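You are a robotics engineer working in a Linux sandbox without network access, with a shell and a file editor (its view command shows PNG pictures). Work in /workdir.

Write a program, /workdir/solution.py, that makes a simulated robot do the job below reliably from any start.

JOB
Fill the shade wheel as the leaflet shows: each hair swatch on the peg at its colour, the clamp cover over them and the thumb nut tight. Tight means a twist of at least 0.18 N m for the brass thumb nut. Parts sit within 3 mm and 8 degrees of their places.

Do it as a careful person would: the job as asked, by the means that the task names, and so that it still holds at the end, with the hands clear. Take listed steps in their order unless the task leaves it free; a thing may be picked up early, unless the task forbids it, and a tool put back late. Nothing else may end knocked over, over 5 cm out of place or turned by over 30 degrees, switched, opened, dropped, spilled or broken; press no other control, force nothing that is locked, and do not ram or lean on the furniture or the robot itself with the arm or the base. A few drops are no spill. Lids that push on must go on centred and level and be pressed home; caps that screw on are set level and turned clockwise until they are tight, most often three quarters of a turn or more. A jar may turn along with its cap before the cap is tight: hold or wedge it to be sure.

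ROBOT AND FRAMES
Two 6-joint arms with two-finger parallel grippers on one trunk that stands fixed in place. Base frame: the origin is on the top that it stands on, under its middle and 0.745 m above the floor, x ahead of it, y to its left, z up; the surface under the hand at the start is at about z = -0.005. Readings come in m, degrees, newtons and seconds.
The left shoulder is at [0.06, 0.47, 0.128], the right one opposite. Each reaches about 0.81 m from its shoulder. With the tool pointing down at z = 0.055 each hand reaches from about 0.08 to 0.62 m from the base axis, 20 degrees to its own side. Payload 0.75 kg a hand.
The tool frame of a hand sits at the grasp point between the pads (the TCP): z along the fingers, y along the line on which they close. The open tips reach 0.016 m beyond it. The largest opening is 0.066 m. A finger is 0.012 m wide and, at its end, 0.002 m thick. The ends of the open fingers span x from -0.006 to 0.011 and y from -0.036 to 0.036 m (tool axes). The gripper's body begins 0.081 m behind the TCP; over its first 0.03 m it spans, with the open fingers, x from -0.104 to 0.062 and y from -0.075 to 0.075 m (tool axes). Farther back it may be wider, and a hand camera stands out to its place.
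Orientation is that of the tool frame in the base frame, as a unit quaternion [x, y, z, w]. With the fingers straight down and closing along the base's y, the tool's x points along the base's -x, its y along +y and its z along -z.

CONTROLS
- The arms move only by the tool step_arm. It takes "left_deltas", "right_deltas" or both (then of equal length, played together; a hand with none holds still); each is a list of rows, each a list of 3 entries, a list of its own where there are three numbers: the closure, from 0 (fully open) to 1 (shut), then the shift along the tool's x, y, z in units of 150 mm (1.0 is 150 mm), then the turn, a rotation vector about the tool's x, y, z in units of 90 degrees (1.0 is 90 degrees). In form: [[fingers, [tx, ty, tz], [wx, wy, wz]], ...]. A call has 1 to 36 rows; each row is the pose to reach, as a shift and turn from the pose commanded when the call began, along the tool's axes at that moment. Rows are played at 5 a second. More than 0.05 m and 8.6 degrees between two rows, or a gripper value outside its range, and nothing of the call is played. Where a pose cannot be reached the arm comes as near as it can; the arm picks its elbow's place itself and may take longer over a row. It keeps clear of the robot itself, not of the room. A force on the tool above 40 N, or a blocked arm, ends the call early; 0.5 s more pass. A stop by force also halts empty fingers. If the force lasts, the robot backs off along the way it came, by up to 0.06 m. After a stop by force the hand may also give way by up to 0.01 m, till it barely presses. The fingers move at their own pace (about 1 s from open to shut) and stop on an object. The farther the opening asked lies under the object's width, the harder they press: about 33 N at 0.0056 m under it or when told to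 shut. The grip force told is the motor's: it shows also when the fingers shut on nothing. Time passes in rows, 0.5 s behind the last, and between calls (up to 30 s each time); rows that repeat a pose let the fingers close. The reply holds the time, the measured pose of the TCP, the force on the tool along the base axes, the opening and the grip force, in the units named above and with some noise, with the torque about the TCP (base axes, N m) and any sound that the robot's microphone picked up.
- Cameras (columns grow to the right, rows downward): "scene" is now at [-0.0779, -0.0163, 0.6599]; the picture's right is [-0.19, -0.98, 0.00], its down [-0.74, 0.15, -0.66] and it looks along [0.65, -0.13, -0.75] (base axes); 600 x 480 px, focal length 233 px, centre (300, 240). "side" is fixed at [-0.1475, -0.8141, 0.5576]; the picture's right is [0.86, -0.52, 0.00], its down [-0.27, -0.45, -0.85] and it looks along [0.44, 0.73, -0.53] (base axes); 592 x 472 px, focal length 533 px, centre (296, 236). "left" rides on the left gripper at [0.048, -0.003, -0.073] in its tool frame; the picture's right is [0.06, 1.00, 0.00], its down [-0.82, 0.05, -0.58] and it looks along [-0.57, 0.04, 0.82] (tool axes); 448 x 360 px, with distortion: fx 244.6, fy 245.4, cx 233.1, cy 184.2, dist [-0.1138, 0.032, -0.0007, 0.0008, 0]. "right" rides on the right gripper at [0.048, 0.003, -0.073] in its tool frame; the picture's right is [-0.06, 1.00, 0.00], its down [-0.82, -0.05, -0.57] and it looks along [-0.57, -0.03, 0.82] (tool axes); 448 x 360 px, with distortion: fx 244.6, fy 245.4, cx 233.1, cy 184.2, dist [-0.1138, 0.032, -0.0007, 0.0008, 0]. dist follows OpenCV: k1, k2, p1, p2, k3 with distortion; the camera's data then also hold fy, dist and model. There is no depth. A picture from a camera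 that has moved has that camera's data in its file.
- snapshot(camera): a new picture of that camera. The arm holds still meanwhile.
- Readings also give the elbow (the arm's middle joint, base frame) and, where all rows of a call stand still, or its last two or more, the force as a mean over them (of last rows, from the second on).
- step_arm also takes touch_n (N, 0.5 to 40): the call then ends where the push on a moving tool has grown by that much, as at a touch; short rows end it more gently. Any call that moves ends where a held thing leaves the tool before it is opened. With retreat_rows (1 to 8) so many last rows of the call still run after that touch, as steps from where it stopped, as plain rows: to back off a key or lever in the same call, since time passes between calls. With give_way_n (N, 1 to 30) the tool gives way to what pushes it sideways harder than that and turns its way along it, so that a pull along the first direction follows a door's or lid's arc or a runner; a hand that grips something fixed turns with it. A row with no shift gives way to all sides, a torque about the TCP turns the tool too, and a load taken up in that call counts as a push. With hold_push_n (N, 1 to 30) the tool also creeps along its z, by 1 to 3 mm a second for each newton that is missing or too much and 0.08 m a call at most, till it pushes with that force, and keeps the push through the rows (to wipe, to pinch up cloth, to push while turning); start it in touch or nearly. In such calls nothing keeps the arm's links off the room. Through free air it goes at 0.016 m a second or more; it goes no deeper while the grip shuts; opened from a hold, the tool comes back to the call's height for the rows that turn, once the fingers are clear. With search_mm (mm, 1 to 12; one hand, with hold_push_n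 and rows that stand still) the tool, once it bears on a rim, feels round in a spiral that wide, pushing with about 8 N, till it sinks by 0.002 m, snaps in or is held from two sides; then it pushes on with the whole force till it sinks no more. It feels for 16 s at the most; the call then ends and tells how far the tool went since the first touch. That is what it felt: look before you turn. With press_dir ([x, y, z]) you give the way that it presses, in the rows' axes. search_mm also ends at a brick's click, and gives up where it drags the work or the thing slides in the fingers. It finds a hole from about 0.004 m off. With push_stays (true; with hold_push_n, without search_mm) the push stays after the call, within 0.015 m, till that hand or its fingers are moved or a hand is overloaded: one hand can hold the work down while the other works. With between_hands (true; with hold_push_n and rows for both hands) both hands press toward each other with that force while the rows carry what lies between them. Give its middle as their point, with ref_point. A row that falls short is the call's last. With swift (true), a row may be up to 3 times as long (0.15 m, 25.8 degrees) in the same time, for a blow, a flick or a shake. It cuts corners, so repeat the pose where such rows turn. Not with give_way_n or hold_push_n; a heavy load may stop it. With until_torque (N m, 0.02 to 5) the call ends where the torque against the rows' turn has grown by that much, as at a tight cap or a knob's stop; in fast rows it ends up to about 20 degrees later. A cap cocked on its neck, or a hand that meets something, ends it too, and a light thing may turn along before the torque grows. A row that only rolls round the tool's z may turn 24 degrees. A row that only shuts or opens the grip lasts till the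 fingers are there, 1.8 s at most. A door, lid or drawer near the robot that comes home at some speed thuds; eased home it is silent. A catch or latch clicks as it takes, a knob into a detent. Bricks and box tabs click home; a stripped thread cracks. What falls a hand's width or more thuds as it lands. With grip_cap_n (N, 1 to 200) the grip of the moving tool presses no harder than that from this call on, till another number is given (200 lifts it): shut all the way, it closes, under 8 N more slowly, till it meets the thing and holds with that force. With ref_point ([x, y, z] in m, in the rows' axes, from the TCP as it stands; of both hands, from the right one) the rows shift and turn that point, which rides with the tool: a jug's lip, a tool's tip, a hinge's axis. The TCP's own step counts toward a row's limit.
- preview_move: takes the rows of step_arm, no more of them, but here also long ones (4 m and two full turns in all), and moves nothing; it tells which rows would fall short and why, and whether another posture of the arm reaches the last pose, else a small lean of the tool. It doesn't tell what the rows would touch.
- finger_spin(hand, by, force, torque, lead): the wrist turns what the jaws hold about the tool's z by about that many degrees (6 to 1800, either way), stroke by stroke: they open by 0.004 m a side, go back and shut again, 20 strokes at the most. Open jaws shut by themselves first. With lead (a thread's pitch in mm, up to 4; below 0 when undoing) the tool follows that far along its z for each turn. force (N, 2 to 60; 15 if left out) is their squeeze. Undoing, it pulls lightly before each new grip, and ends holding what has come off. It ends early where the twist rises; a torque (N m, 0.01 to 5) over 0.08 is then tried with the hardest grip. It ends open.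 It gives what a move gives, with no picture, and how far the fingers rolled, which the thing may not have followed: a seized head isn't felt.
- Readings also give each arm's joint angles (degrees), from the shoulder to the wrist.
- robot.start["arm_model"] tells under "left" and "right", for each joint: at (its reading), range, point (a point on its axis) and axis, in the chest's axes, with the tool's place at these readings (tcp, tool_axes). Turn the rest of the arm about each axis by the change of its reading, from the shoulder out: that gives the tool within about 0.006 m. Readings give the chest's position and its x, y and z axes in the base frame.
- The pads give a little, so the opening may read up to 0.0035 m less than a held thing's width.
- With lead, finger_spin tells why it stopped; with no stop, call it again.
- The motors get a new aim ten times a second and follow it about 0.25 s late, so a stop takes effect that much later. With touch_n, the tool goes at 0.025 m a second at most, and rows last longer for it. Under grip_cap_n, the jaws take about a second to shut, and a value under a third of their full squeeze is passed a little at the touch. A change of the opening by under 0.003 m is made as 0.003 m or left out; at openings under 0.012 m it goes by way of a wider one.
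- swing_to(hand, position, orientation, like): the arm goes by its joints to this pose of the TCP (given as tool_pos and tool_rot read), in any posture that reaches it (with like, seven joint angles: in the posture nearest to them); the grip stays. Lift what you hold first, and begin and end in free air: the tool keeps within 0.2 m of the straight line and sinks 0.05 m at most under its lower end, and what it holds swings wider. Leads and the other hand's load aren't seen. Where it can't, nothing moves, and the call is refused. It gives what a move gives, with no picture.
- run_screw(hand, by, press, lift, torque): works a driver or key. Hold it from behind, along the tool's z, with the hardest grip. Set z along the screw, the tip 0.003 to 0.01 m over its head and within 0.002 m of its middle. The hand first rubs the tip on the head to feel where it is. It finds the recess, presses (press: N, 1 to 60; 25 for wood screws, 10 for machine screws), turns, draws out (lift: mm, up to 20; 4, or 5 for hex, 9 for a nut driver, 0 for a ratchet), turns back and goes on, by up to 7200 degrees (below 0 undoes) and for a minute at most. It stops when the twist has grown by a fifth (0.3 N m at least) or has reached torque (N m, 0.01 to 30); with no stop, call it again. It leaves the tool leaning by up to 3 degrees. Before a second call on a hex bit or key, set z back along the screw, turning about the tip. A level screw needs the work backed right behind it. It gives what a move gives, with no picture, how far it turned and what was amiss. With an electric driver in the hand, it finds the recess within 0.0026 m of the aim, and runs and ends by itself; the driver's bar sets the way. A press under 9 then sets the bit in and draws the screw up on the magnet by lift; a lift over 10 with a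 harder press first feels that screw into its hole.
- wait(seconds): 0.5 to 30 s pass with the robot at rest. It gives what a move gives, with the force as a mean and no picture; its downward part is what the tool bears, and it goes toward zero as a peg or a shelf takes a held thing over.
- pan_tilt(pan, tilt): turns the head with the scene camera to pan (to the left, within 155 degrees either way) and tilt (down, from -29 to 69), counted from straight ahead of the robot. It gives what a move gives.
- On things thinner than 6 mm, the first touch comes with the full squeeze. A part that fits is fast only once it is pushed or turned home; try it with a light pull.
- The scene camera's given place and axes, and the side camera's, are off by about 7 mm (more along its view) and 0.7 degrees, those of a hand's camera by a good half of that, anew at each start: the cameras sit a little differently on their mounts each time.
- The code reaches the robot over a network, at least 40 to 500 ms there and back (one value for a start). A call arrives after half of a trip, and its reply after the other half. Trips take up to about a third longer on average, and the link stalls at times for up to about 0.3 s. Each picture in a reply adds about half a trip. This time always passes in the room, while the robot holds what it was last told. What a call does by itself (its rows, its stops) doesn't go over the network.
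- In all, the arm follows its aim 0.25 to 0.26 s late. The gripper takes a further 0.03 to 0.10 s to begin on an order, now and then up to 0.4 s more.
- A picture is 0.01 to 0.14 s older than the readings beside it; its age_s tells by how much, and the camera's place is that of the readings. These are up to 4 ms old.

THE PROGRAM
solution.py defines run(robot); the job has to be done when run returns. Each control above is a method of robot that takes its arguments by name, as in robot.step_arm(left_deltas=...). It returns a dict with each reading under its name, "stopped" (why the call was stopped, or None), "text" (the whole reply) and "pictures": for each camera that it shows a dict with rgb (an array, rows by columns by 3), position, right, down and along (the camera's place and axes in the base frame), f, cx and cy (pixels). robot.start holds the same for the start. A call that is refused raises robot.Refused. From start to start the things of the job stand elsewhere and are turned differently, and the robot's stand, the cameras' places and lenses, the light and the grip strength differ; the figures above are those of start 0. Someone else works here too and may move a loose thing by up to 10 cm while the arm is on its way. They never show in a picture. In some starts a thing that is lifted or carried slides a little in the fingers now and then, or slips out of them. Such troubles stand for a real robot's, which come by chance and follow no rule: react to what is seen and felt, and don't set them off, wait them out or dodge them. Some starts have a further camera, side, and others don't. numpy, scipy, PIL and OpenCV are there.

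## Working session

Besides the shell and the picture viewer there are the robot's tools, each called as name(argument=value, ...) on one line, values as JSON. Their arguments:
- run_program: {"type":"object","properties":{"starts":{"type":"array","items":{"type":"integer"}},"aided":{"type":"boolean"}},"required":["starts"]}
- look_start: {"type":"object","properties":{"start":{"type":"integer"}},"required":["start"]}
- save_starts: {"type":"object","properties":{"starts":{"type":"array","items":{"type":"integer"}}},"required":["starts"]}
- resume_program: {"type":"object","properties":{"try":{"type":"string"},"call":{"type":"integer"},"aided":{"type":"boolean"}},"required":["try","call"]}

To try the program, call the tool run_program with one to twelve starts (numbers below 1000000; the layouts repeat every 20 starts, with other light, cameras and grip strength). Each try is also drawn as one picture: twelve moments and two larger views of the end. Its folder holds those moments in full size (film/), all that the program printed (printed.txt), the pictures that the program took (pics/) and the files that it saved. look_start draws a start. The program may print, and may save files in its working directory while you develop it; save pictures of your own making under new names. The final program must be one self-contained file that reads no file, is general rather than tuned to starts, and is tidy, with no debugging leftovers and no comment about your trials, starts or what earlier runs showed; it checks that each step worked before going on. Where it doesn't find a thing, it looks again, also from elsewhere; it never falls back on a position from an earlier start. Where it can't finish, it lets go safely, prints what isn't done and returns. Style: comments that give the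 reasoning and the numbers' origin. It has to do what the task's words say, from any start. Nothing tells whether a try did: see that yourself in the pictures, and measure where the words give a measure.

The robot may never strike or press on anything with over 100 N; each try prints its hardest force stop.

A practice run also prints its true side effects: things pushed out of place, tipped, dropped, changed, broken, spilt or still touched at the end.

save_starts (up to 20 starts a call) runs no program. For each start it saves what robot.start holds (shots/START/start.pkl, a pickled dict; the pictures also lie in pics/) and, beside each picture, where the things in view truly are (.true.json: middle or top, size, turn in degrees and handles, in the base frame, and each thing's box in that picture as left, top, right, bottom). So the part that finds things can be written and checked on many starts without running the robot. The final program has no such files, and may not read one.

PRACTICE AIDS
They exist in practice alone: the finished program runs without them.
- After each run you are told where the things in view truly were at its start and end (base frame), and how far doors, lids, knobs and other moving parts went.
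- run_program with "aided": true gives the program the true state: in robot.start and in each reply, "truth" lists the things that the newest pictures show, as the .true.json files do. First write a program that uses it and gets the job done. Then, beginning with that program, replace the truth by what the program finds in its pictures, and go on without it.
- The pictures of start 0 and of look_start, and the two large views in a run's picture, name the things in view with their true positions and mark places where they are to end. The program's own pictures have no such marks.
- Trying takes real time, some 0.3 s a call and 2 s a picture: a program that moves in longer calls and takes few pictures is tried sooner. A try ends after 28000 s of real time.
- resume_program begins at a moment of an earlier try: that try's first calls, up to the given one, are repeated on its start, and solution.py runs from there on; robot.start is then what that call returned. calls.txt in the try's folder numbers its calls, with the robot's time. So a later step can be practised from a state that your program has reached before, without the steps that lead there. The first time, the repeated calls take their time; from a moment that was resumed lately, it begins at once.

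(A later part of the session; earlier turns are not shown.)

View /workdir/v/a.png

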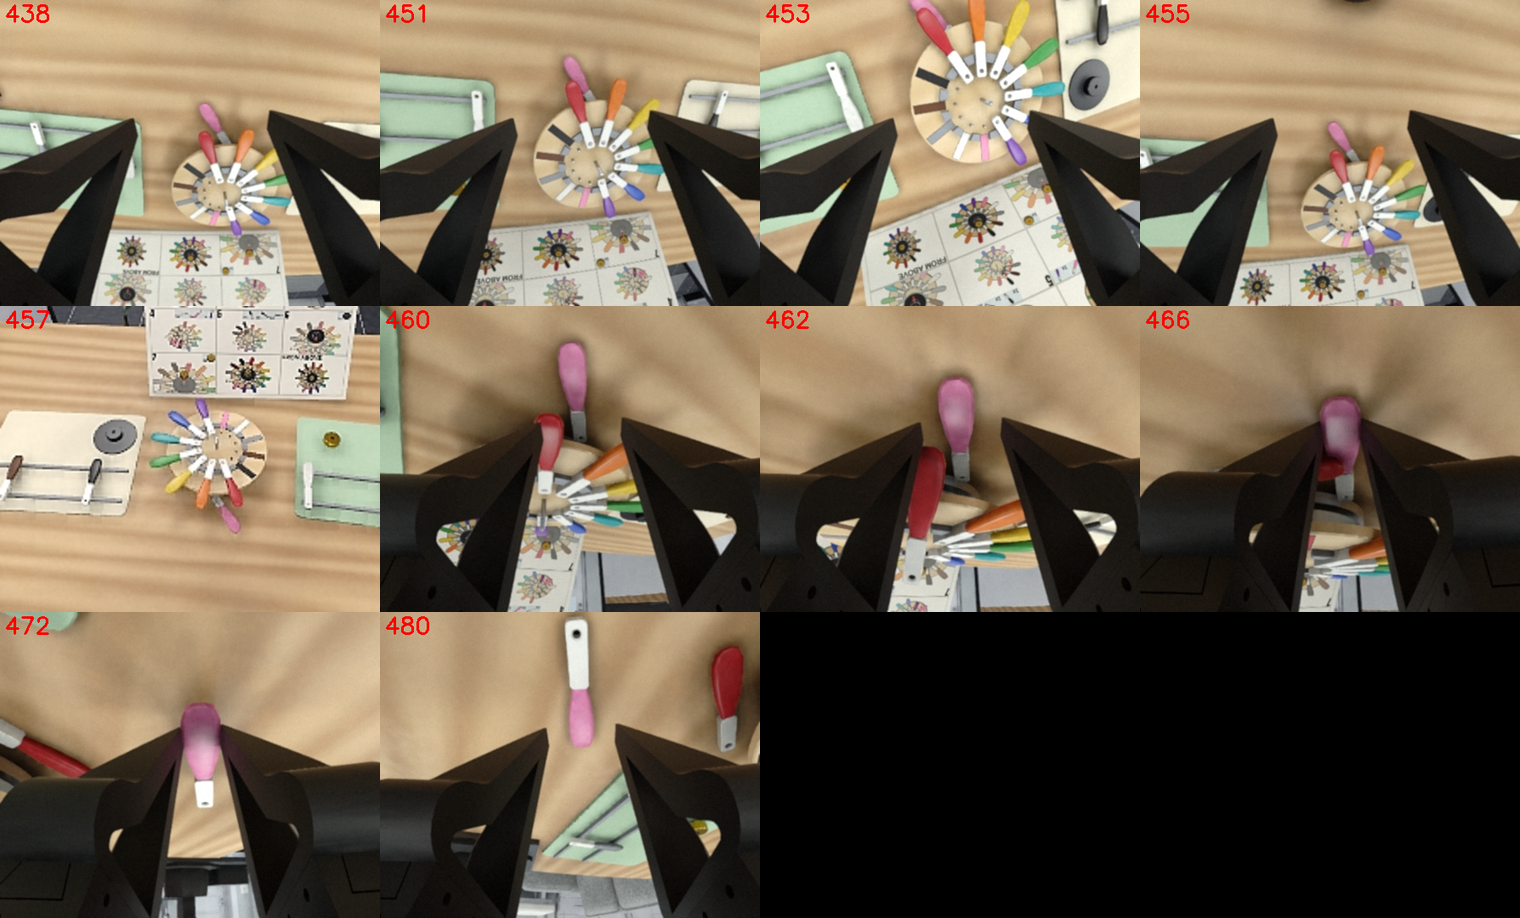

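```bash
cd /workdir && wc -l src/* && cat src/h_job.py
```

```text
   89 src/a_geometry.py
  179 src/b_shapes.py
  161 src/c_vision.py
   97 src/d_find.py
  237 src/e_arm.py
  238 src/f_cell.py
  174 src/g_parts.py
  630 src/h_job.py
   46 src/y_debug.py
 1851 total

# ----------------------------------------------------------------------------------- the job

MISMATCH_LIMIT = 30.0   # a swatch scores up to about 15 for its own colour
ROLL_END = 163 * DEG    # the wrist rolls 175 degrees either way
# The tool on the stud's axis, its tips 7.5 mm above the cover. It may settle 4 mm lower or 3 mm
# higher, and then still clears the cover and holds the nut (16 mm high) all the way down.
NUT_HOLD = shift(z=NUT_SEAT + 7.5 + TIP[2]) @ DOWN
# Views that cover the table within reach. Past the fingers a picture shows a strip about 165 mm
# deep, so they are close enough together for a swatch (94 mm) to show whole in one of them.
SWEEP = np.array([(x, side * y) for x, y in (
    (300, 320), (400, 260), (250, 320), (200, 200), (350, 380), (450, 380), (300, 130), (200, 440),
    (500, 150), (130, 100)) for side in (-1, 1)])


class Sighting:
    """Something that lies about, how ill it matches each part, and how well it was seen."""

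    def __init__(self, kind, place, mismatches, quality=np.inf):
        self.kind, self.place, self.mismatches, self.quality = kind, place, mismatches, quality


class Load:
    """A part in the fingers: its pose in the tool frame, and where it was taken from."""

    def __init__(self, arm, part, held, origin):
        self.arm, self.part, self.held, self.origin = arm, part, held, origin
        self.width = part.width_in(inv(held))

    def gripped(self):
        return self.arm.holds(self.width)

    def place(self):
        return self.arm.tool() @ self.held

    def look(self):
        """Take a picture and measure in it how the part sits in the fingers."""
        picture, part, shape = self.arm.look(), self.part, Shape()
        shape.include(part.shape, inv(part.pivot), part.glare)
        still, slid = (Fit(shape, [picture], self.held @ part.pivot, leeway, self.arm.mount)
                       for leeway in (part.creep, spread_in_fingers(4, 8)))
        fit = slid if slid.count > still.count + 3 else still   # a few edges agree by chance
        note("held", vector_of(inv(self.held @ part.pivot) @ fit.pose) / U, fit.support, still.count, slid.count, self.arm.opening())
        show("held", picture, fit)
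        if fit.support < 0.5 or not self.gripped():
            raise Setback("it isn't in the fingers as it should be")
        self.held = fit.pose @ inv(part.pivot)
        return picture


class Job(Cell):
    def __init__(self, robot):
        super().__init__(robot)
        self.parts = [Swatch(*entry) for entry in enumerate(COLOURS)]
        self.parts += [Cover("clamp cover", shift(z=COVER_SEAT)),
                       Nut("thumb nut", shift(z=NUT_START))]
        self.sightings = []
        self.sweep = 0          # counts the views of the sweep over the table
        self.load = None

    def loose_parts(self):
        return [part for part in self.parts if not part.seated]

    def nearest_arm(self):
        return min(self.arms, key=lambda arm: norm((arm.tool() - self.wheel)[:3, 3]))

    # The wheel and its swatches stand out over the table, and a part may come to lie beneath.

    def overhang(self):
        """The disc and the hair on it, each as a list of points."""
        disc = np.vstack([circle(65, 0, 24), circle(92, 0, 48), circle(92, -6, 48)])
        hair = [moved(part.seat, part.shape.solids[1]) for part in self.parts[:12] if part.seated]
        return [moved(self.wheel, solid) for solid in [disc] + hair]

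    def by_overhang(self, points):
        """Are they below the wheel's face, and within half a swatch of the hair's ends?"""
        x, y, z = np.moveaxis(points - self.wheel[:3, 3], -1, 0)
        return (z < -15) & (np.hypot(x, y) < HAIR_CIRCLE + 50)

    def hide_overhang(self, picture):
        for solid in self.overhang():
            picture.hide(picture.hull(moved(inv(picture.camera), solid)))

    def finger_gap(self, tools, opening):
        """How far the fingers stay from the overhang; they widen from the tips up, as in JAWS."""
        x, y, z = np.moveaxis(carried(inv(tools), np.vstack(self.overhang())) - TIP, -1, 0)
        return np.max([z, x - 5 + 0.25 * z, -x - 5 + 0.42 * z,
                       abs(y) - opening / 2 - 1.5 + 0.43 * z], 0).min(-1)

    def way_out(self, part, place):
        """The level shift that frees a part from the overhang, with 6 mm to spare."""
        middle, outline = moved(place, part.middle), moved(place, np.vstack(part.shape.solids))
        outward = unit((middle - self.wheel[:3, 3]) * (1, 1, 0)) * self.by_overhang(middle)
        ways = np.arange(0, 130, 10)[:, None] * outward
        radii = norm((outline + ways[:, None] - self.wheel[:3, 3])[..., :2], axis=2)
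        return ways[np.argmax(radii.min(1) > HAIR_CIRCLE + 6)]

    # Looking.

    def see_wheel(self, picture, part=None, place=None):
        """The wheel's pose as this picture shows it behind a part, with this posture's error."""
        shape, hidden = wheel_shape(), picture.hidden.copy()
        for other in self.parts:
            if other.seated and other is not part:
                shape.include(other.shape, other.seat, play=0.3)    # each has play on its pin
        for solid in part.shape.solids if part else []:
            picture.hide(picture.hull(moved(inv(picture.camera) @ place, solid)))
        close = spread(1.5, 1, 0.2, 0.7)
        fits = [Fit(shape, [picture], self.wheel, close)]
        if fits[0].support < 0.7:       # it may have been pushed, or moved by someone
            filled = sum(other.seated for other in self.parts[:12])
            for guess in (self.wheel, spot_wheel(picture, self.wheel[2, 3], filled)[0]):
                guess = Fit(shape, [picture], guess, spread(4, 1, 0.2, 3)).pose
                fits.append(Fit(shape, [picture], levelled(guess), close))
        fit = max(fits, key=lambda fit: fit.count)
        note("wheel", vector_of(inv(self.wheel) @ fit.pose) / U, [round(f.support, 2) for f in fits], fit.count)
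        show("wheel", picture, fit)
        picture.hidden = hidden
        if fit.support < 0.6 or fit.count < 40:
            raise WheelLost("the wheel isn't where it was")
        self.wheel = shift(*fit.pose[:2, 3], self.wheel[2, 3]) @ turn("z", heading(fit.pose))
        return fit.pose

    def find_wheel(self, arm):
        for distance in (280, 330, 240):
            with suppress(WheelLost):
                return self.see_wheel(self.look_at(arm, self.wheel[:3, 3], distance))
        raise Setback("the wheel wasn't found again")

    def spot_parts(self, picture, anywhere):
        """Note the loose parts that the picture shows. They lie flat, 0 to 13 mm above the table,
        unless one has fallen: that may lie `anywhere`, aslant, on edge or on the wheel."""
        picture.hide(picture.hull(moved(inv(picture.camera) @ self.leaflet, [
            (0, y, z) for y in np.linspace(-220, 220, 9) for z in (10, 150, 300)])))
        disc = picture.hull(moved(inv(picture.camera) @ self.wheel, circle(95, 0, 24)))
        levels = (True, False) if anywhere else (False,)
        for on_wheel, kind in itertools.product(levels, (Swatch, Edgewise, Cover, Nut)):
            if not any(part.seen_as(kind) for part in self.loose_parts()):
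                continue
            if not on_wheel:
                self.hide_overhang(picture)
            height = self.table + (DISC_HEIGHT + 5 if on_wheel else 8)
            for guess in spot_outlines(picture, kind.shape, kind.middle, height, kind.search_yaws):
                middle = picture.pixels(moved(guess, kind.middle))
                if (cv2.pointPolygonTest(disc, middle, False) > 0) != on_wheel:
                    continue
                flat = fit = Fit(kind.shape, [picture], guess, spread(2, 5, 0.5, 2))
                if anywhere and 0.45 < flat.support <= 0.7:
                    fit = Fit(kind.shape, [picture], guess, spread(3, 6, 6, 3))
                if fit.support > 0.7 and fit.count >= 22:
                    self.record(picture, kind, fit.pose, flat.count * flat.support)

    def record(self, picture, kind, place, edges):
        def same(other):
            """Do they lie on one line of sight? Depth is what a picture tells least well."""
            own, others = (moved(at, kind.middle) - picture.camera[:3, 3] for at in (place, other))
            return norm(np.cross(unit(own), others)) < 10

        forms = [part.seen_as(kind) for part in self.parts]
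        mismatches = np.array([form.mismatch(picture, place) if form else np.inf for form in forms])
        quality = edges / norm(place[:3, 3] - picture.camera[:3, 3])
        likely = [part for part, miss in zip(self.parts, mismatches) if miss < mismatches.min() + 3]
        if (mismatches.min() < MISMATCH_LIMIT
                and not any(part.seated and same(self.wheel @ part.seat) for part in likely)
                and not any(same(old.place) and old.quality > quality for old in self.sightings)):
            note("sighting", kind.__name__, vector_of(place) / U, [(self.parts[i].name[:6], round(float(mismatches[i]), 1)) for i in np.argsort(mismatches)[:2]], quality)
            self.sightings = [old for old in self.sightings if not same(old.place)]
            self.sightings.append(Sighting(kind, place, mismatches, quality))

    def identify(self, part, sure=True):
        """The part's sighting, if any.

        All are matched to the loose parts at once, because grey, white and black differ only by
        lightness; to be `sure`, such rivals must have been seen too.
        """
        loose = [index for index, other in enumerate(self.parts) if not other.seated]
        costs = np.reshape([seen.mismatches[loose] for seen in self.sightings], (-1, len(loose)))
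        pairs = zip(*linear_sum_assignment(np.minimum(costs, MISMATCH_LIMIT)))
        rows = {column: row for row, column in pairs if costs[row, column] < MISMATCH_LIMIT}
        own = loose.index(self.parts.index(part))
        if own not in rows:
            return None
        rivals = np.flatnonzero(costs[rows[own]] < costs[rows[own], own] + 6)
        return self.sightings[rows[own]] if not sure or set(rivals) <= set(rows) else None

    def find(self, part):
        """Look where the part last was, then sweep the table, until it is seen."""
        clues = [] if part.last_at is None else [part.last_at[:2] + (x, 0) for x in (0, 90, -90)]
        for view in range(len(clues) + len(SWEEP)):
            if self.identify(part):
                break
            if view < len(clues):
                point = np.r_[clues[view], self.table]
            else:
                rounds, index = divmod(self.sweep, len(SWEEP))      # each round from a little aside
                point = np.r_[SWEEP[index] + (0, 25, -25)[rounds % 3], self.table]
                self.sweep += 1
            arm = min(self.arms, key=lambda arm: norm(point - arm.shoulder))
            with suppress(Setback):
                picture = self.look_at(arm, point, 310, square=True)
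                self.spot_parts(picture, anywhere=bool(clues) or view > 3)
        sighting = self.identify(part, sure=False)
        if not sighting:
            raise Setback("it wasn't found")
        self.sightings.remove(sighting)     # it serves for one attempt
        part.last_at = moved(sighting.place, part.middle)
        return sighting

    def lies_seated(self, picture, part):
        """Does the picture show the part on its pin, well within the task's 3 mm and 8 degrees?"""
        goal = self.see_wheel(picture, part, self.wheel @ part.seat) @ part.seat
        fit = Fit(part.seated_shape, [picture], goal, spread(0.5, 3, 2, 2))
        off = inv(goal) @ fit.pose
        show("seated", picture, fit)
        note("SEATED", part.name, vector_of(off) / U, fit.support, fit.count)
        hole, middle = moved(off, [(0, 0, 0), part.middle * X])
        return (fit.support > 0.55 and norm(hole[:2]) < 2 and hole[2] < 5 and abs(middle[2]) < 3
                and norm(vector_of(off)[3:]) < 6.5 * DEG)

    def confirm(self, parts):
        """Look, from elsewhere if need be, whether these parts are seated, and note it."""
        arm, doubtful = self.nearest_arm(), list(parts)
        for distance in (None, 170, 210, 250):
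            if not doubtful:
                break
            with suppress(Setback):
                middle = moved(self.wheel @ doubtful[0].seat, doubtful[0].middle)
                picture = self.look_at(arm, middle, distance) if distance else arm.look()
                doubtful = [part for part in doubtful if not self.lies_seated(picture, part)]
        for part in parts:
            part.seated = part not in doubtful

    # Planning.

    def grasp_costs(self, arm, part, places, grasps):
        """The cost of grasps at places, for each of the part's like turns (last axis)."""
        tools = places[..., None, :, :] @ part.turns @ grasps[..., None, :, :]
        above = shift(z=part.entry + 12) @ tools
        costs = np.maximum(self.cost(arm, tools, 8), self.cost(arm, above))
        near = self.by_overhang(carried(tools, TIP[None])[..., 0, :])
        descent = np.array([shift(z=height) @ tools[near] for height in (0, 20, 40)])
        costs[near] += np.where(self.finger_gap(descent, part.width + 28).min(0) < 1.5, np.inf, 0)
        return costs

    def hold_costs(self, part, place):
        """The cost of holding the part at a place, for each arm and grasp."""
        costs = [self.grasp_costs(arm, part, place, part.grasps).min(1) for arm in self.arms]
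        return costs + part.dislike / 2

    def taking_costs(self, part, place):
        freed = shift(*self.way_out(part, place)) @ place
        return np.maximum(self.hold_costs(part, place), self.hold_costs(part, freed))

    def best_hold(self, part, costs):
        if not np.isfinite(costs).any():
            raise Setback("it or its seat is out of reach")
        which, grasp = np.unravel_index(costs.argmin(), costs.shape)
        note("  grasp", self.arms[which].hand, part.WAYS[grasp] if type(part) is Swatch else grasp)
        return self.arms[which], part.grasps[grasp]

    def plan(self, part, place, detour):
        """The arm and grasp for taking the part, and a place on the table if it has to be taken
        anew from there. `detour` is how much easier that must be to be worth it."""
        taking = self.taking_costs(part, place)
        putting = np.where(part.fit_for_seat, self.hold_costs(part, self.wheel @ part.seat), np.inf)
        note("plan", part.name, (taking + putting).min(), taking.min(), putting.min())
        if (taking + putting).min() <= taking.min() + putting.min() + detour:
            return *self.best_hold(part, taking + putting), None
        holds = [self.best_hold(part, costs) for costs in (taking, putting)]
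        return *holds[0], self.meeting_place(part, holds)
< truncated lines 282-314 >
...path, 1, :3, 0], gap[path], gain[path], costs.min())
        return self.arms[which], paths[path]

    def best_turn(self, arm, part, place, grasp):
        way = norm(arm.inverse(place @ part.turns @ grasp) - arm.inverse(arm.tool()), axis=1)
        return part.turns[np.argmin(self.grasp_costs(arm, part, place, grasp) + 0.2 * way)]

    # Handling.

    def hover(self, arm, goal, height):
        """Come down to that height over a pose, the last 30 mm or more in a straight line."""
        self.travel(arm, arm.raised(shift(z=height + 30) @ goal, self.table + TRAVEL_HEIGHT))
        arm.slide(arm.raised(goal, goal[2, 3] + height))

    @staticmethod
    def approach(arm, point, target, tolerance, tries):
        """Bring a point of the tool over a target and down to it; gives what is still missing.

        The tool isn't turned, as small turns are followed in jerks.
        """
        miss = target - moved(arm.tool(), point)
        for _ in range(tries):
            arm.slide(shift(*miss) @ arm.tool(), pace=6)
            miss = target - moved(arm.tool(), point)
            note("   at", target[2], miss, np.array(arm.reading[arm.hand + "_contact_force"]), norm(arm.wrist(arm.told())))
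            if norm(miss[:2]) < tolerance and miss[2] > -1.2:
                break
        return miss

    def relocate(self, part, pictures, place):
        """Measure a sighted part from close by; two pictures also tell its height well."""
        for picture in pictures if self.by_overhang(moved(place, part.middle)) else []:
            self.hide_overhang(picture)
        flat = Fit(part.shape, pictures, levelled(place), spread(3, 6, 0.3, 2))
        aslant = Fit(part.shape, pictures, place, spread(3, 6, 6, 2))
        fit = aslant if aslant.count > 1.08 * flat.count + 2 else flat
        note("relocate", vector_of(inv(place) @ fit.pose) / U, fit.support, flat.count, aslant.count, part.mismatch(pictures[-1], fit.pose), fit.pose[2, 3])
        show("part", pictures[-1], fit)
        # It might be a neighbour; the mismatch is infinite where too little shows to tell.
        if fit.support < 0.6 or MISMATCH_LIMIT < part.mismatch(pictures[-1], fit.pose) < np.inf:
            raise Setback("it isn't where it was")
        return fit.pose

    def straddle(self, arm, part, sighting, grasp):
        """Bring the open fingers down on both sides of a part; gives its measured pose."""
        place = sighting.place @ self.best_turn(arm, part, sighting.place, grasp)
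        arm.closure = 1 - (part.width_in(grasp) + 20) / FULL_OPENING
        self.hover(arm, place @ grasp, 50)
        pictures = [arm.look()]
        if isinstance(part, Nut):   # only its hole is sharp, so its height is triangulated
            aside = -np.copysign(80 * DEG, arm.joints()[5])
            arm.roll(aside)
            pictures.append(arm.look())
            arm.roll(-aside)
        place = self.relocate(part, pictures, place)
        arm.slide(shift(z=16) @ place @ grasp)
        place = self.relocate(part, pictures + [arm.look()], place)
        miss = self.approach(arm, TIP, moved(place @ grasp, TIP), 1.3, 3)
        if miss[2] < -3:
            raise Stopped("the fingers didn't get down beside it")
        return place

    def topple(self, swatch, sighting):
        """Push over a swatch that stands on edge."""
        arm, grasp = self.best_hold(swatch, self.hold_costs(swatch, sighting.place))
        self.straddle(arm, swatch, sighting, grasp)
        arm.slide(arm.tool() @ shift(y=28), pace=6)

    def drag(self, part, place):
        """Draw a part out from under the overhang, the shut fingertips pressing on it."""
        arm, (first, *rest) = self.plan_drag(part, place)
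        self.rise(arm)
        arm.grip(0)
        self.hover(arm, first, 0)
        for tool in rest:
            arm.slide(tool, pace=6)
            note("  drag", moved(arm.tool(), TIP), np.array(arm.reading[arm.hand + "_contact_force"]))
        self.rise(arm)
        arm.grip(FULL_OPENING)

    def take(self, arm, part, sighting, grasp):
        place = self.straddle(arm, part, sighting, grasp)
        arm.grip(0)
        held = inv(arm.tool()) @ place
        held[1, 3] = 0      # the fingers centre it
        way_out = self.way_out(part, place)
        load = Load(arm, part, held, shift(*way_out) @ place)
        load.look()
        self.load = load
        if way_out.any():   # 24 mm up, it passes over other parts and under the disc
            arm.slide(shift(z=self.table + 24 - place[2, 3]) @ arm.tool(), pace=6)
            arm.slide(shift(*way_out) @ arm.tool(), pace=6)
        self.rise(arm)

    def release(self):
        load, self.load = self.load, None
        load.part.last_at = moved(load.place(), load.part.middle)
        load.arm.grip(load.width + 14)
        load.arm.slide(load.arm.raised(load.arm.tool(), load.arm.tool()[2, 3] + 45))

    def lay(self, place):
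        """Set the held part down on something flat."""
        load, arm, part = self.load, self.load.arm, self.load.part
        place = place @ self.best_turn(arm, part, place, inv(load.held))
        self.hover(arm, place @ inv(load.held), 14)
        with suppress(Setback):
            load.look()
        target = moved(place, part.middle) - 0.5 * Z
        if self.approach(arm, moved(load.held, part.middle), target, 4, 1)[2] < -8:
            raise Stopped("it didn't get down to where it should lie")
        self.release()
        mismatches = np.array([0 if other is part else np.inf for other in self.parts])
        self.sightings.append(Sighting(type(part), place, mismatches))

    def observe(self, seat):
        """Measure the held part and the wheel in one picture; gives the seat's pose."""
        picture = self.load.look()
        return self.see_wheel(picture, self.load.part, self.load.place()) @ seat

    def lower(self, goal, height, tolerance, tries):
        """Bring the held part's hole to that height over its seat; gives how far aside it is."""
        hole, target = self.load.held[:3, 3], goal[:3, 3] + height * Z
        return norm(self.approach(self.load.arm, hole, target, tolerance, tries)[:2])

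    def thread(self):
        """Bring the held part over its pin and onto it; gives the seat's pose."""
        load, arm, part = self.load, self.load.arm, self.load.part
        seat = goal = None
        for _ in range(7):
            try:
                if goal is None:
                    grasp = inv(load.held)
                    seat = part.seat @ self.best_turn(arm, part, self.wheel @ part.seat, grasp)
                    self.hover(arm, self.wheel @ seat @ grasp, STUD_HEIGHT + 10 - seat[2, 3])
                goal = self.observe(seat)
                if norm((goal - load.place())[:2, 3]) > 15:     # the wheel has been moved
                    goal = None
                    continue
                arm.slide(shift(z=part.entry + 8) @ goal @ inv(load.held))
                goal = self.observe(seat)
                # The chamfers of pin and hole take up the last 1.2 mm.
                if self.lower(goal, part.entry + 2.5, tolerance=0.6, tries=5) < 1.2:
                    self.lower(goal, part.entry - 3.5, tolerance=1.0, tries=2)
                    goal = self.observe(seat)
                    off = (inv(goal) @ load.place())[:3, 3]
                    note("THREAD", vector_of(inv(goal) @ load.place()) / U)
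                    if norm(off[:2]) < 1.7 and off[2] < part.entry - 1.5:
                        return goal
                arm.slide(shift(z=10) @ arm.tool())
            except WheelLost:
                self.find_wheel(arm)
                goal = None
        raise Setback("it doesn't go onto its pin")

    def put(self):
        """Set the held part into its seat and let go."""
        load, goal = self.load, self.thread()
        self.lower(goal, 0.5, tolerance=1.0, tries=1)
        self.release()
        self.confirm([load.part])
        if not load.part.seated:
            raise Setback("it didn't come to lie in its place")

    def recover(self):
        """Free the hands after a setback; a part still held goes back where it came from."""
        if self.load:
            self.load.part.last_at = self.load.arm.tool()[:3, 3]
            with suppress(Setback):
                self.load.arm.grip(0)
                if self.load.gripped():
                    self.lay(self.load.origin)
            self.load = None
        for arm in self.arms:
            with suppress(Setback):
                if arm.closure == 1:
                    arm.grip(min(arm.opening() + 16, FULL_OPENING))
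                self.rise(arm)

    def fit(self, part, attempts=10):
        """Find a part and seat it, beginning anew after each setback."""
        for attempt in range(attempts):
            try:
                sighting = self.find(part)
                form = part.seen_as(sighting.kind)
                if np.isinf(self.taking_costs(form, sighting.place)).all():
                    self.drag(form, sighting.place)
                    continue
                if form is not part:
                    self.topple(form, sighting)
                    continue
                arm, grasp, meeting = self.plan(part, sighting.place, 4 if attempt < 2 else 1)
                try:
                    self.take(arm, part, sighting, grasp)
                except Stopped:
                    part.shun(grasp)
                    raise
                if meeting is None:
                    return self.put()
                self.lay(meeting)
            except Setback as setback:
                print(f"{part.name}: {setback}")
                note("SETBACK", part.name, setback)
                self.recover()
        raise Setback(f"the {part.name} couldn't be fitted")

    # Tightening.

    def see_nut(self, arm, nut):
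        """Measure the nut's height from between the open fingers; gives where to hold it."""
        if arm.closure:
            arm.grip(FULL_OPENING)
        if norm((arm.tool() - self.wheel @ NUT_HOLD)[:3, 3] * (1, 1, 0.2)) > 5:
            upright = self.best_turn(arm, nut, self.wheel, NUT_HOLD) @ NUT_HOLD
            self.hover(arm, self.wheel @ upright, 17)
        picture = arm.look()
        wheel = self.see_wheel(picture, nut, self.wheel @ nut.seat)
        halfway = wheel @ shift(z=(NUT_START + NUT_SEAT) / 2)
        fit = Fit(nut.shape, [picture], halfway, spread(0.15, 3, 0.2, 0.2))     # along the stud
        note("NUT", (inv(wheel) @ fit.pose)[2, 3], fit.support, "tool", (inv(wheel) @ arm.tool())[:3, 3], nut.free / DEG)
        if fit.support < 0.5:
            raise Setback("it isn't seen on the stud")
        nut.seen_at((inv(wheel) @ fit.pose)[2, 3])
        return moved(wheel, NUT_HOLD[:3, 3])

    def centre(self, arm, target):
        """Roll the open fingers back for a full stroke and centre them; tells whether they are.

        Off the stud's axis, the turning hand would drag the wheel about; height matters less.
        """
        if norm((target - arm.tool()[:3, 3])[:2]) > 5:
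            return False
        arm.roll(-ROLL_END - arm.joints()[5])
        miss = target - arm.tool()[:3, 3]
        if norm(miss * (1, 1, 0.5)) > 1.1:
            arm.slide(shift(*miss) @ levelled(arm.tool() @ DOWN) @ DOWN)
            miss = self.approach(arm, np.zeros(3), target, 0.8, 3)
        return norm(miss * (1, 1, 0.6)) < 1.8

    @staticmethod
    def stroke(arm, nut):
        """Turn the nut as far as the wrist goes or until it resists, in ever smaller steps."""
        arm.grip(0)
        while arm.holds(nut.width):
            start = arm.joints()[5]
            if nut.resists() or start > ROLL_END - 4 * DEG:
                return
            # Once it bears, the twist grows by about 0.005 N m a degree.
            step = 4 * DEG if max(nut.twists[-2:]) > 0.15 else max(nut.free - 120 * DEG, 18 * DEG)
            guard = dict(until_torque=0.15) if step > 20 * DEG else {}
            try:
                arm.roll(min(step, ROLL_END - start), **guard)
            except Stopped:
                note("STOP roll")
                nut.free = 0.0
                arm.grip(0)
            nut.free -= arm.joints()[5] - start
            nut.twists.append(arm.twist())
        raise Setback("it isn't between the fingers")

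    def tighten(self, nut):
        """Screw the nut down with the arm whose shoulder is nearer, until it resists hard enough
        and is then seen to sit on the cover."""
        for _ in range(30):     # it takes seven strokes
            arm = min(self.arms, key=lambda arm: norm(self.wheel[:3, 3] - arm.shoulder)
                      + 10 * (arm is not self.nearest_arm()))
            try:
                target = self.see_nut(arm, nut)
                nut.tight = nut.resists()
                if nut.tight:
                    note("twists", nut.free / DEG, np.array(nut.twists))
                    return
                if self.centre(arm, target):
                    self.stroke(arm, nut)
            except Setback as setback:
                print(f"{nut.name}: {setback}")
                note("SETBACK", nut.name, setback)
                self.recover()
                self.find_wheel(arm)

    # The whole job.

    def assemble(self):
        self.calibrate()
        save_state(self)
        *swatches, cover, nut = self.parts
        for _ in range(4):
            for swatch in swatches:
                if not swatch.seated:
                    with suppress(Setback):     # one that is hemmed in comes free as the others go
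                        self.fit(swatch, attempts=5)
                    save_state(self)
            # All are looked at once more before the cover hides their pegs.
            self.look_at(self.nearest_arm(), self.wheel[:3, 3], 230)
            self.confirm([swatch for swatch in swatches if swatch.seated])
            if all(swatch.seated for swatch in swatches):
                break
        else:
            raise Setback("not all swatches are on their pegs")
        self.fit(cover)
        save_state(self)
        self.fit(nut)
        save_state(self)
        self.tighten(nut)

    def withdraw(self):
        """Set down what is still held, take the hands away and tell how far the job got."""
        if self.leaflet is not None:
            self.recover()
            for arm in self.arms:
                with suppress(Setback):
                    self.park(arm)
        undone = [f"the {part.name} isn't in its place" for part in self.loose_parts()]
        undone += [] if self.parts[-1].tight else ["the thumb nut isn't tight"]
        if undone:
            print("Not done: " + "; ".join(undone))
        else:
            print("Done: the wheel is filled and clamped tight.")


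def run(robot):
    robot = Logged(robot)
    job = Job(robot)
    try:
        job.assemble()
    except Setback as setback:
        print(f"Giving up: {setback}")
    finally:
        job.withdraw()
```

```bash
cd /workdir && cat src/g_parts.py
```

```text
# --------------------------------------------------------------------------------- the parts

def grasp_at(x, z, lean, backward=False):
    """The tool's pose on a part, the fingertips' lowest corner at height z.

    The camera is on the side of -x, unless `backward`. Leaning about the line on which the fingers
    close moves the wrist by up to 10 cm, which is what brings far slots within reach.
    """
    return (shift(x, 0, z + 5 * abs(np.sin(lean * DEG))) @ turn("z", np.pi * backward)
            @ turn("y", lean * DEG) @ DOWN @ shift(*-TIP))


def drag_path(side, lean, roll, length):
    """The tool's poses for dragging the origin toward +x with the fingertips' lowest corner: along
    the fingers to 3 mm above it, down, and away. Aimed 6 mm too low, they press with about 10 N."""
    tool = (turn("y", lean * DEG) @ shift(-5 * abs(np.cos(roll * DEG))) @ turn("z", roll * DEG)
            @ DOWN @ shift(*-TIP))
    steps = [shift(*3 * Z - 75 * tool[:3, 2]), shift(z=3), shift(z=-6), shift(length, 0, -6)]
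    return turn("z", side * DEG) @ steps @ tool


DRAGS = np.array([drag_path(*way) for way in itertools.product(
    range(-60, 61, 12), range(10, 46, 5), range(0, 360, 90), (25, 50))])


class Part:
    """A part to be fitted. The kinds below give, in the part's frame:

    middle   the middle of its top outline        width    its size between the fingers
    grasps   the ways to hold it                  dislike  a cost for each of them
    turns    the turns that leave it the same     entry    how far above its seat it meets the pin
    flats    where a fingertip may press on it
    """
    turns = turn("z", np.arange(0, 360, 15) * DEG)
    search_yaws = np.zeros(1)
    fit_for_seat = True     # which grasps also serve to set it onto the wheel
    # When held: how much it usually shifts between two pictures, and about which point; and by how
    # much its edges seem displaced so close to the camera.
    creep, pivot, glare = spread_in_fingers(0.8, 1.6), shift(), 0.0

    def __init__(self, name, seat):
        self.name, self.seat = name, seat   # the seat is in the wheel's frame
        self.seated = False
        self.last_at = None                 # where it was last found or let go

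    def seen_as(self, kind):
        """The part in the form of that kind, or None if it can't have it."""
        return self if type(self) is kind else None

    def width_in(self, _grasp):
        return self.width

    def shun(self, grasp):
        """Make a grasp that failed, and those within about 12 degrees of it, less welcome."""
        apart = norm((self.grasps - grasp) * (1, 1, 1, 0.02), axis=(1, 2))
        self.dislike = self.dislike + 2 * (apart < 0.3)

    @staticmethod
    def colours_at(picture, place, points):
        """The picture's colours at points of the part, darkest first; black if none shows."""
        pixels = picture.pixels(moved(place, points))
        colours = sample(picture.rgb, pixels)[picture.shows(pixels)] / picture.tint
        return colours[np.argsort(colours.sum(1))] if len(colours) > 3 else np.ones((4, 3))


class Swatch(Part):
    shape = seated_shape = swatch_shape()
    middle, width, entry = np.array([40.0, 0, 6]), 12.0, PEG_HEIGHT
    turns = np.eye(4)[None]
    flats = [(x, 0, 8) for x in (0, 25, 60, 77)]
    search_yaws = np.arange(0, 360, 4) * DEG
    hair_points = [(x, y * min(x, 65) / 34, 7) for x in range(42, 82, 4) for y in range(-4, 5)]
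    # Held by the tab's outer end, the fingers stay 3 mm clear of the wheel's guide blocks. The
    # camera sees the hole best from its own side and nearly upright.
    # Where an arm's base or the wheel bars that, the swatch is first moved out by its hair or by
    # another part of the tab, held so that the camera still sees enough of it.
    WAYS = ([(28.5, lean, backward) for lean in range(-20, 31, 5) for backward in (False, True)]
            + [(69, lean, True) for lean in range(-35, 1, 5)]
            + [(x, lean, x < 9) for lean in range(-20, 31, 5) for x in (2, 14)])
    grasps = np.array([grasp_at(x, 1.3, *way) for x, *way in WAYS])
    dislike = np.array([((lean - 5) / 18) ** 2 + (7 if x < 28 else 5 * backward)
                        for x, lean, backward in WAYS])
    fit_for_seat = np.array([x == 28.5 for x, *_ in WAYS])
    creep, pivot, glare = spread_in_fingers(0.45, 4), shift(28.5), 0.2      # white blooms by 0.5 px

    def __init__(self, index, colour):
        super().__init__(colour + " swatch", SLOTS[index] @ shift(PEG_CIRCLE))
        self.colour = np.array(COLOURS[colour])
        self.edgewise = self if isinstance(self, Edgewise) else Edgewise(index, colour)

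    def seen_as(self, kind):
        handled = self.last_at is not None      # only then can it have fallen
        return self.edgewise if kind is Edgewise and handled else super().seen_as(kind)

    def width_in(self, grasp):
        return self.width if moved(grasp, TIP)[0] < 45 else 19.5

    def mismatch(self, picture, place):
        """The squared misfit of the hair's colour, at the best mix of shade and gloss.

        Its darker flanks are used, as its back glares. The white tab gauges the light.
        """
        hair = self.colours_at(picture, place, self.hair_points)
        tab = np.median(self.colours_at(picture, place, [(x, 0, 8) for x in range(6, 31, 2)]))
        hair = hair[len(hair) // 7:len(hair) * 4 // 9].mean(0) * 255 / max(tab, 1)
        shade, gloss = np.mgrid[-4:3:0.2, -1:4:0.2].reshape(2, -1, 1)     # in usual spreads
        model = 0.87 * np.exp(0.22 * shade) * (self.colour + 20 * (1 + gloss))
        misses = np.hstack([(model - hair) / (0.035 * hair.max() + 1), shade, gloss])
        return np.sum(misses ** 2, 1).min() if tab > 120 else np.inf


class Edgewise(Swatch):
    """A swatch that has fallen and come to stand on its long edge."""
    shape, width, flats = edgewise_shape(), 8.0, [(x, 0, 12) for x in (0, 25, 60, 77)]
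    hair_points = [(x, y, 13) for x in range(42, 82, 4) for y in range(-2, 3)]
    # Its hair stands 19 mm high and will lie 8 mm high, so a finger pushes it over at 12.
    grasps = np.array([grasp_at(64, 12, lean, backward=True) for lean in range(-35, 16, 5)])
    dislike = np.linspace(-1.4, 1.4, len(grasps)) ** 2

    def mismatch(self, picture, place):
        """The boards' rails are just as narrow, but darker than what lies beside them."""
        lines = ([(x, y, 12) for x in range(0, 30, 3)] for y in (0, -14, 14))
        tab, *flanks = (np.median(self.colours_at(picture, place, line).min(1)) for line in lines)
        return super().mismatch(picture, place) if tab > 1.1 * max(flanks) else np.inf


class Cover(Part):
    shape, seated_shape = cover_shape(), seated_cover_shape()
    middle, width, entry = np.array([0, 0, 3.0]), 31.0, STUD_HEIGHT - COVER_SEAT
    flats = np.vstack([circle(9, 16, 6), circle(36, 4, 12)])
    LEANS = np.arange(0, 31, 5)
    grasps = np.array([grasp_at(-0.5 - 4 * np.tan(lean * DEG), 6, lean) for lean in LEANS])
    dislike = ((LEANS - 15) / 15) ** 2

    def mismatch(self, picture, place):
        colour = np.median(self.colours_at(picture, place, circle(32, 3, 24)), 0)
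        return 0 if colour.max() < 215 and np.ptp(colour) < 40 else np.inf      # it is grey


class Nut(Part):
    shape = seated_shape = nut_shape()
    middle, width, entry = np.array([0, 0, 12.0]), 32.0, STUD_HEIGHT - NUT_START
    flats = [(0, 0, 16)]
    LEANS = np.arange(0, 21, 5)
    grasps = np.array([grasp_at(-0.5 - 6 * np.tan(lean * DEG), 3, lean) for lean in LEANS])
    dislike = (LEANS / 12) ** 2

    def __init__(self, name, seat):
        super().__init__(name, seat)
        self.free = (NUT_START - NUT_SEAT) / PITCH * 360 * DEG      # left to turn until it bears
        self.twists = [0.0, 0.0]                                    # as read after each step, N m
        self.tight = False

    def seen_at(self, height):
        """Note its height on the stud, as measured to about 1 mm. While it stands clear of the
        cover, any twist felt so far came from something else."""
        self.seat = shift(z=height)
        if height > NUT_SEAT + 2:
            self.twists = [0.0, 0.0]
            self.free = max(self.free, (height - 1.5 - NUT_SEAT) / PITCH * 360 * DEG)

    def resists(self):
        """0.18 N m are asked for; up to 0.06 are the joint's friction and 0.03 are noise.

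        The stand begins to turn along at about 0.4. Should it do so sooner, a long mean decides.
        """
        return min(self.twists[-2:]) >= 0.3 or sum(self.twists[-12:]) / 12 >= 0.27

    def mismatch(self, picture, place):
        """Brass shows on the top or, when that glares, on the knurled side."""
        points = np.vstack([circle(10, 16, 12), circle(15, 8, 24)])
        red, _, blue = self.colours_at(picture, place, points).T
        return 0 if np.mean(red > 1.9 * blue + 10) > 0.15 else np.inf
```

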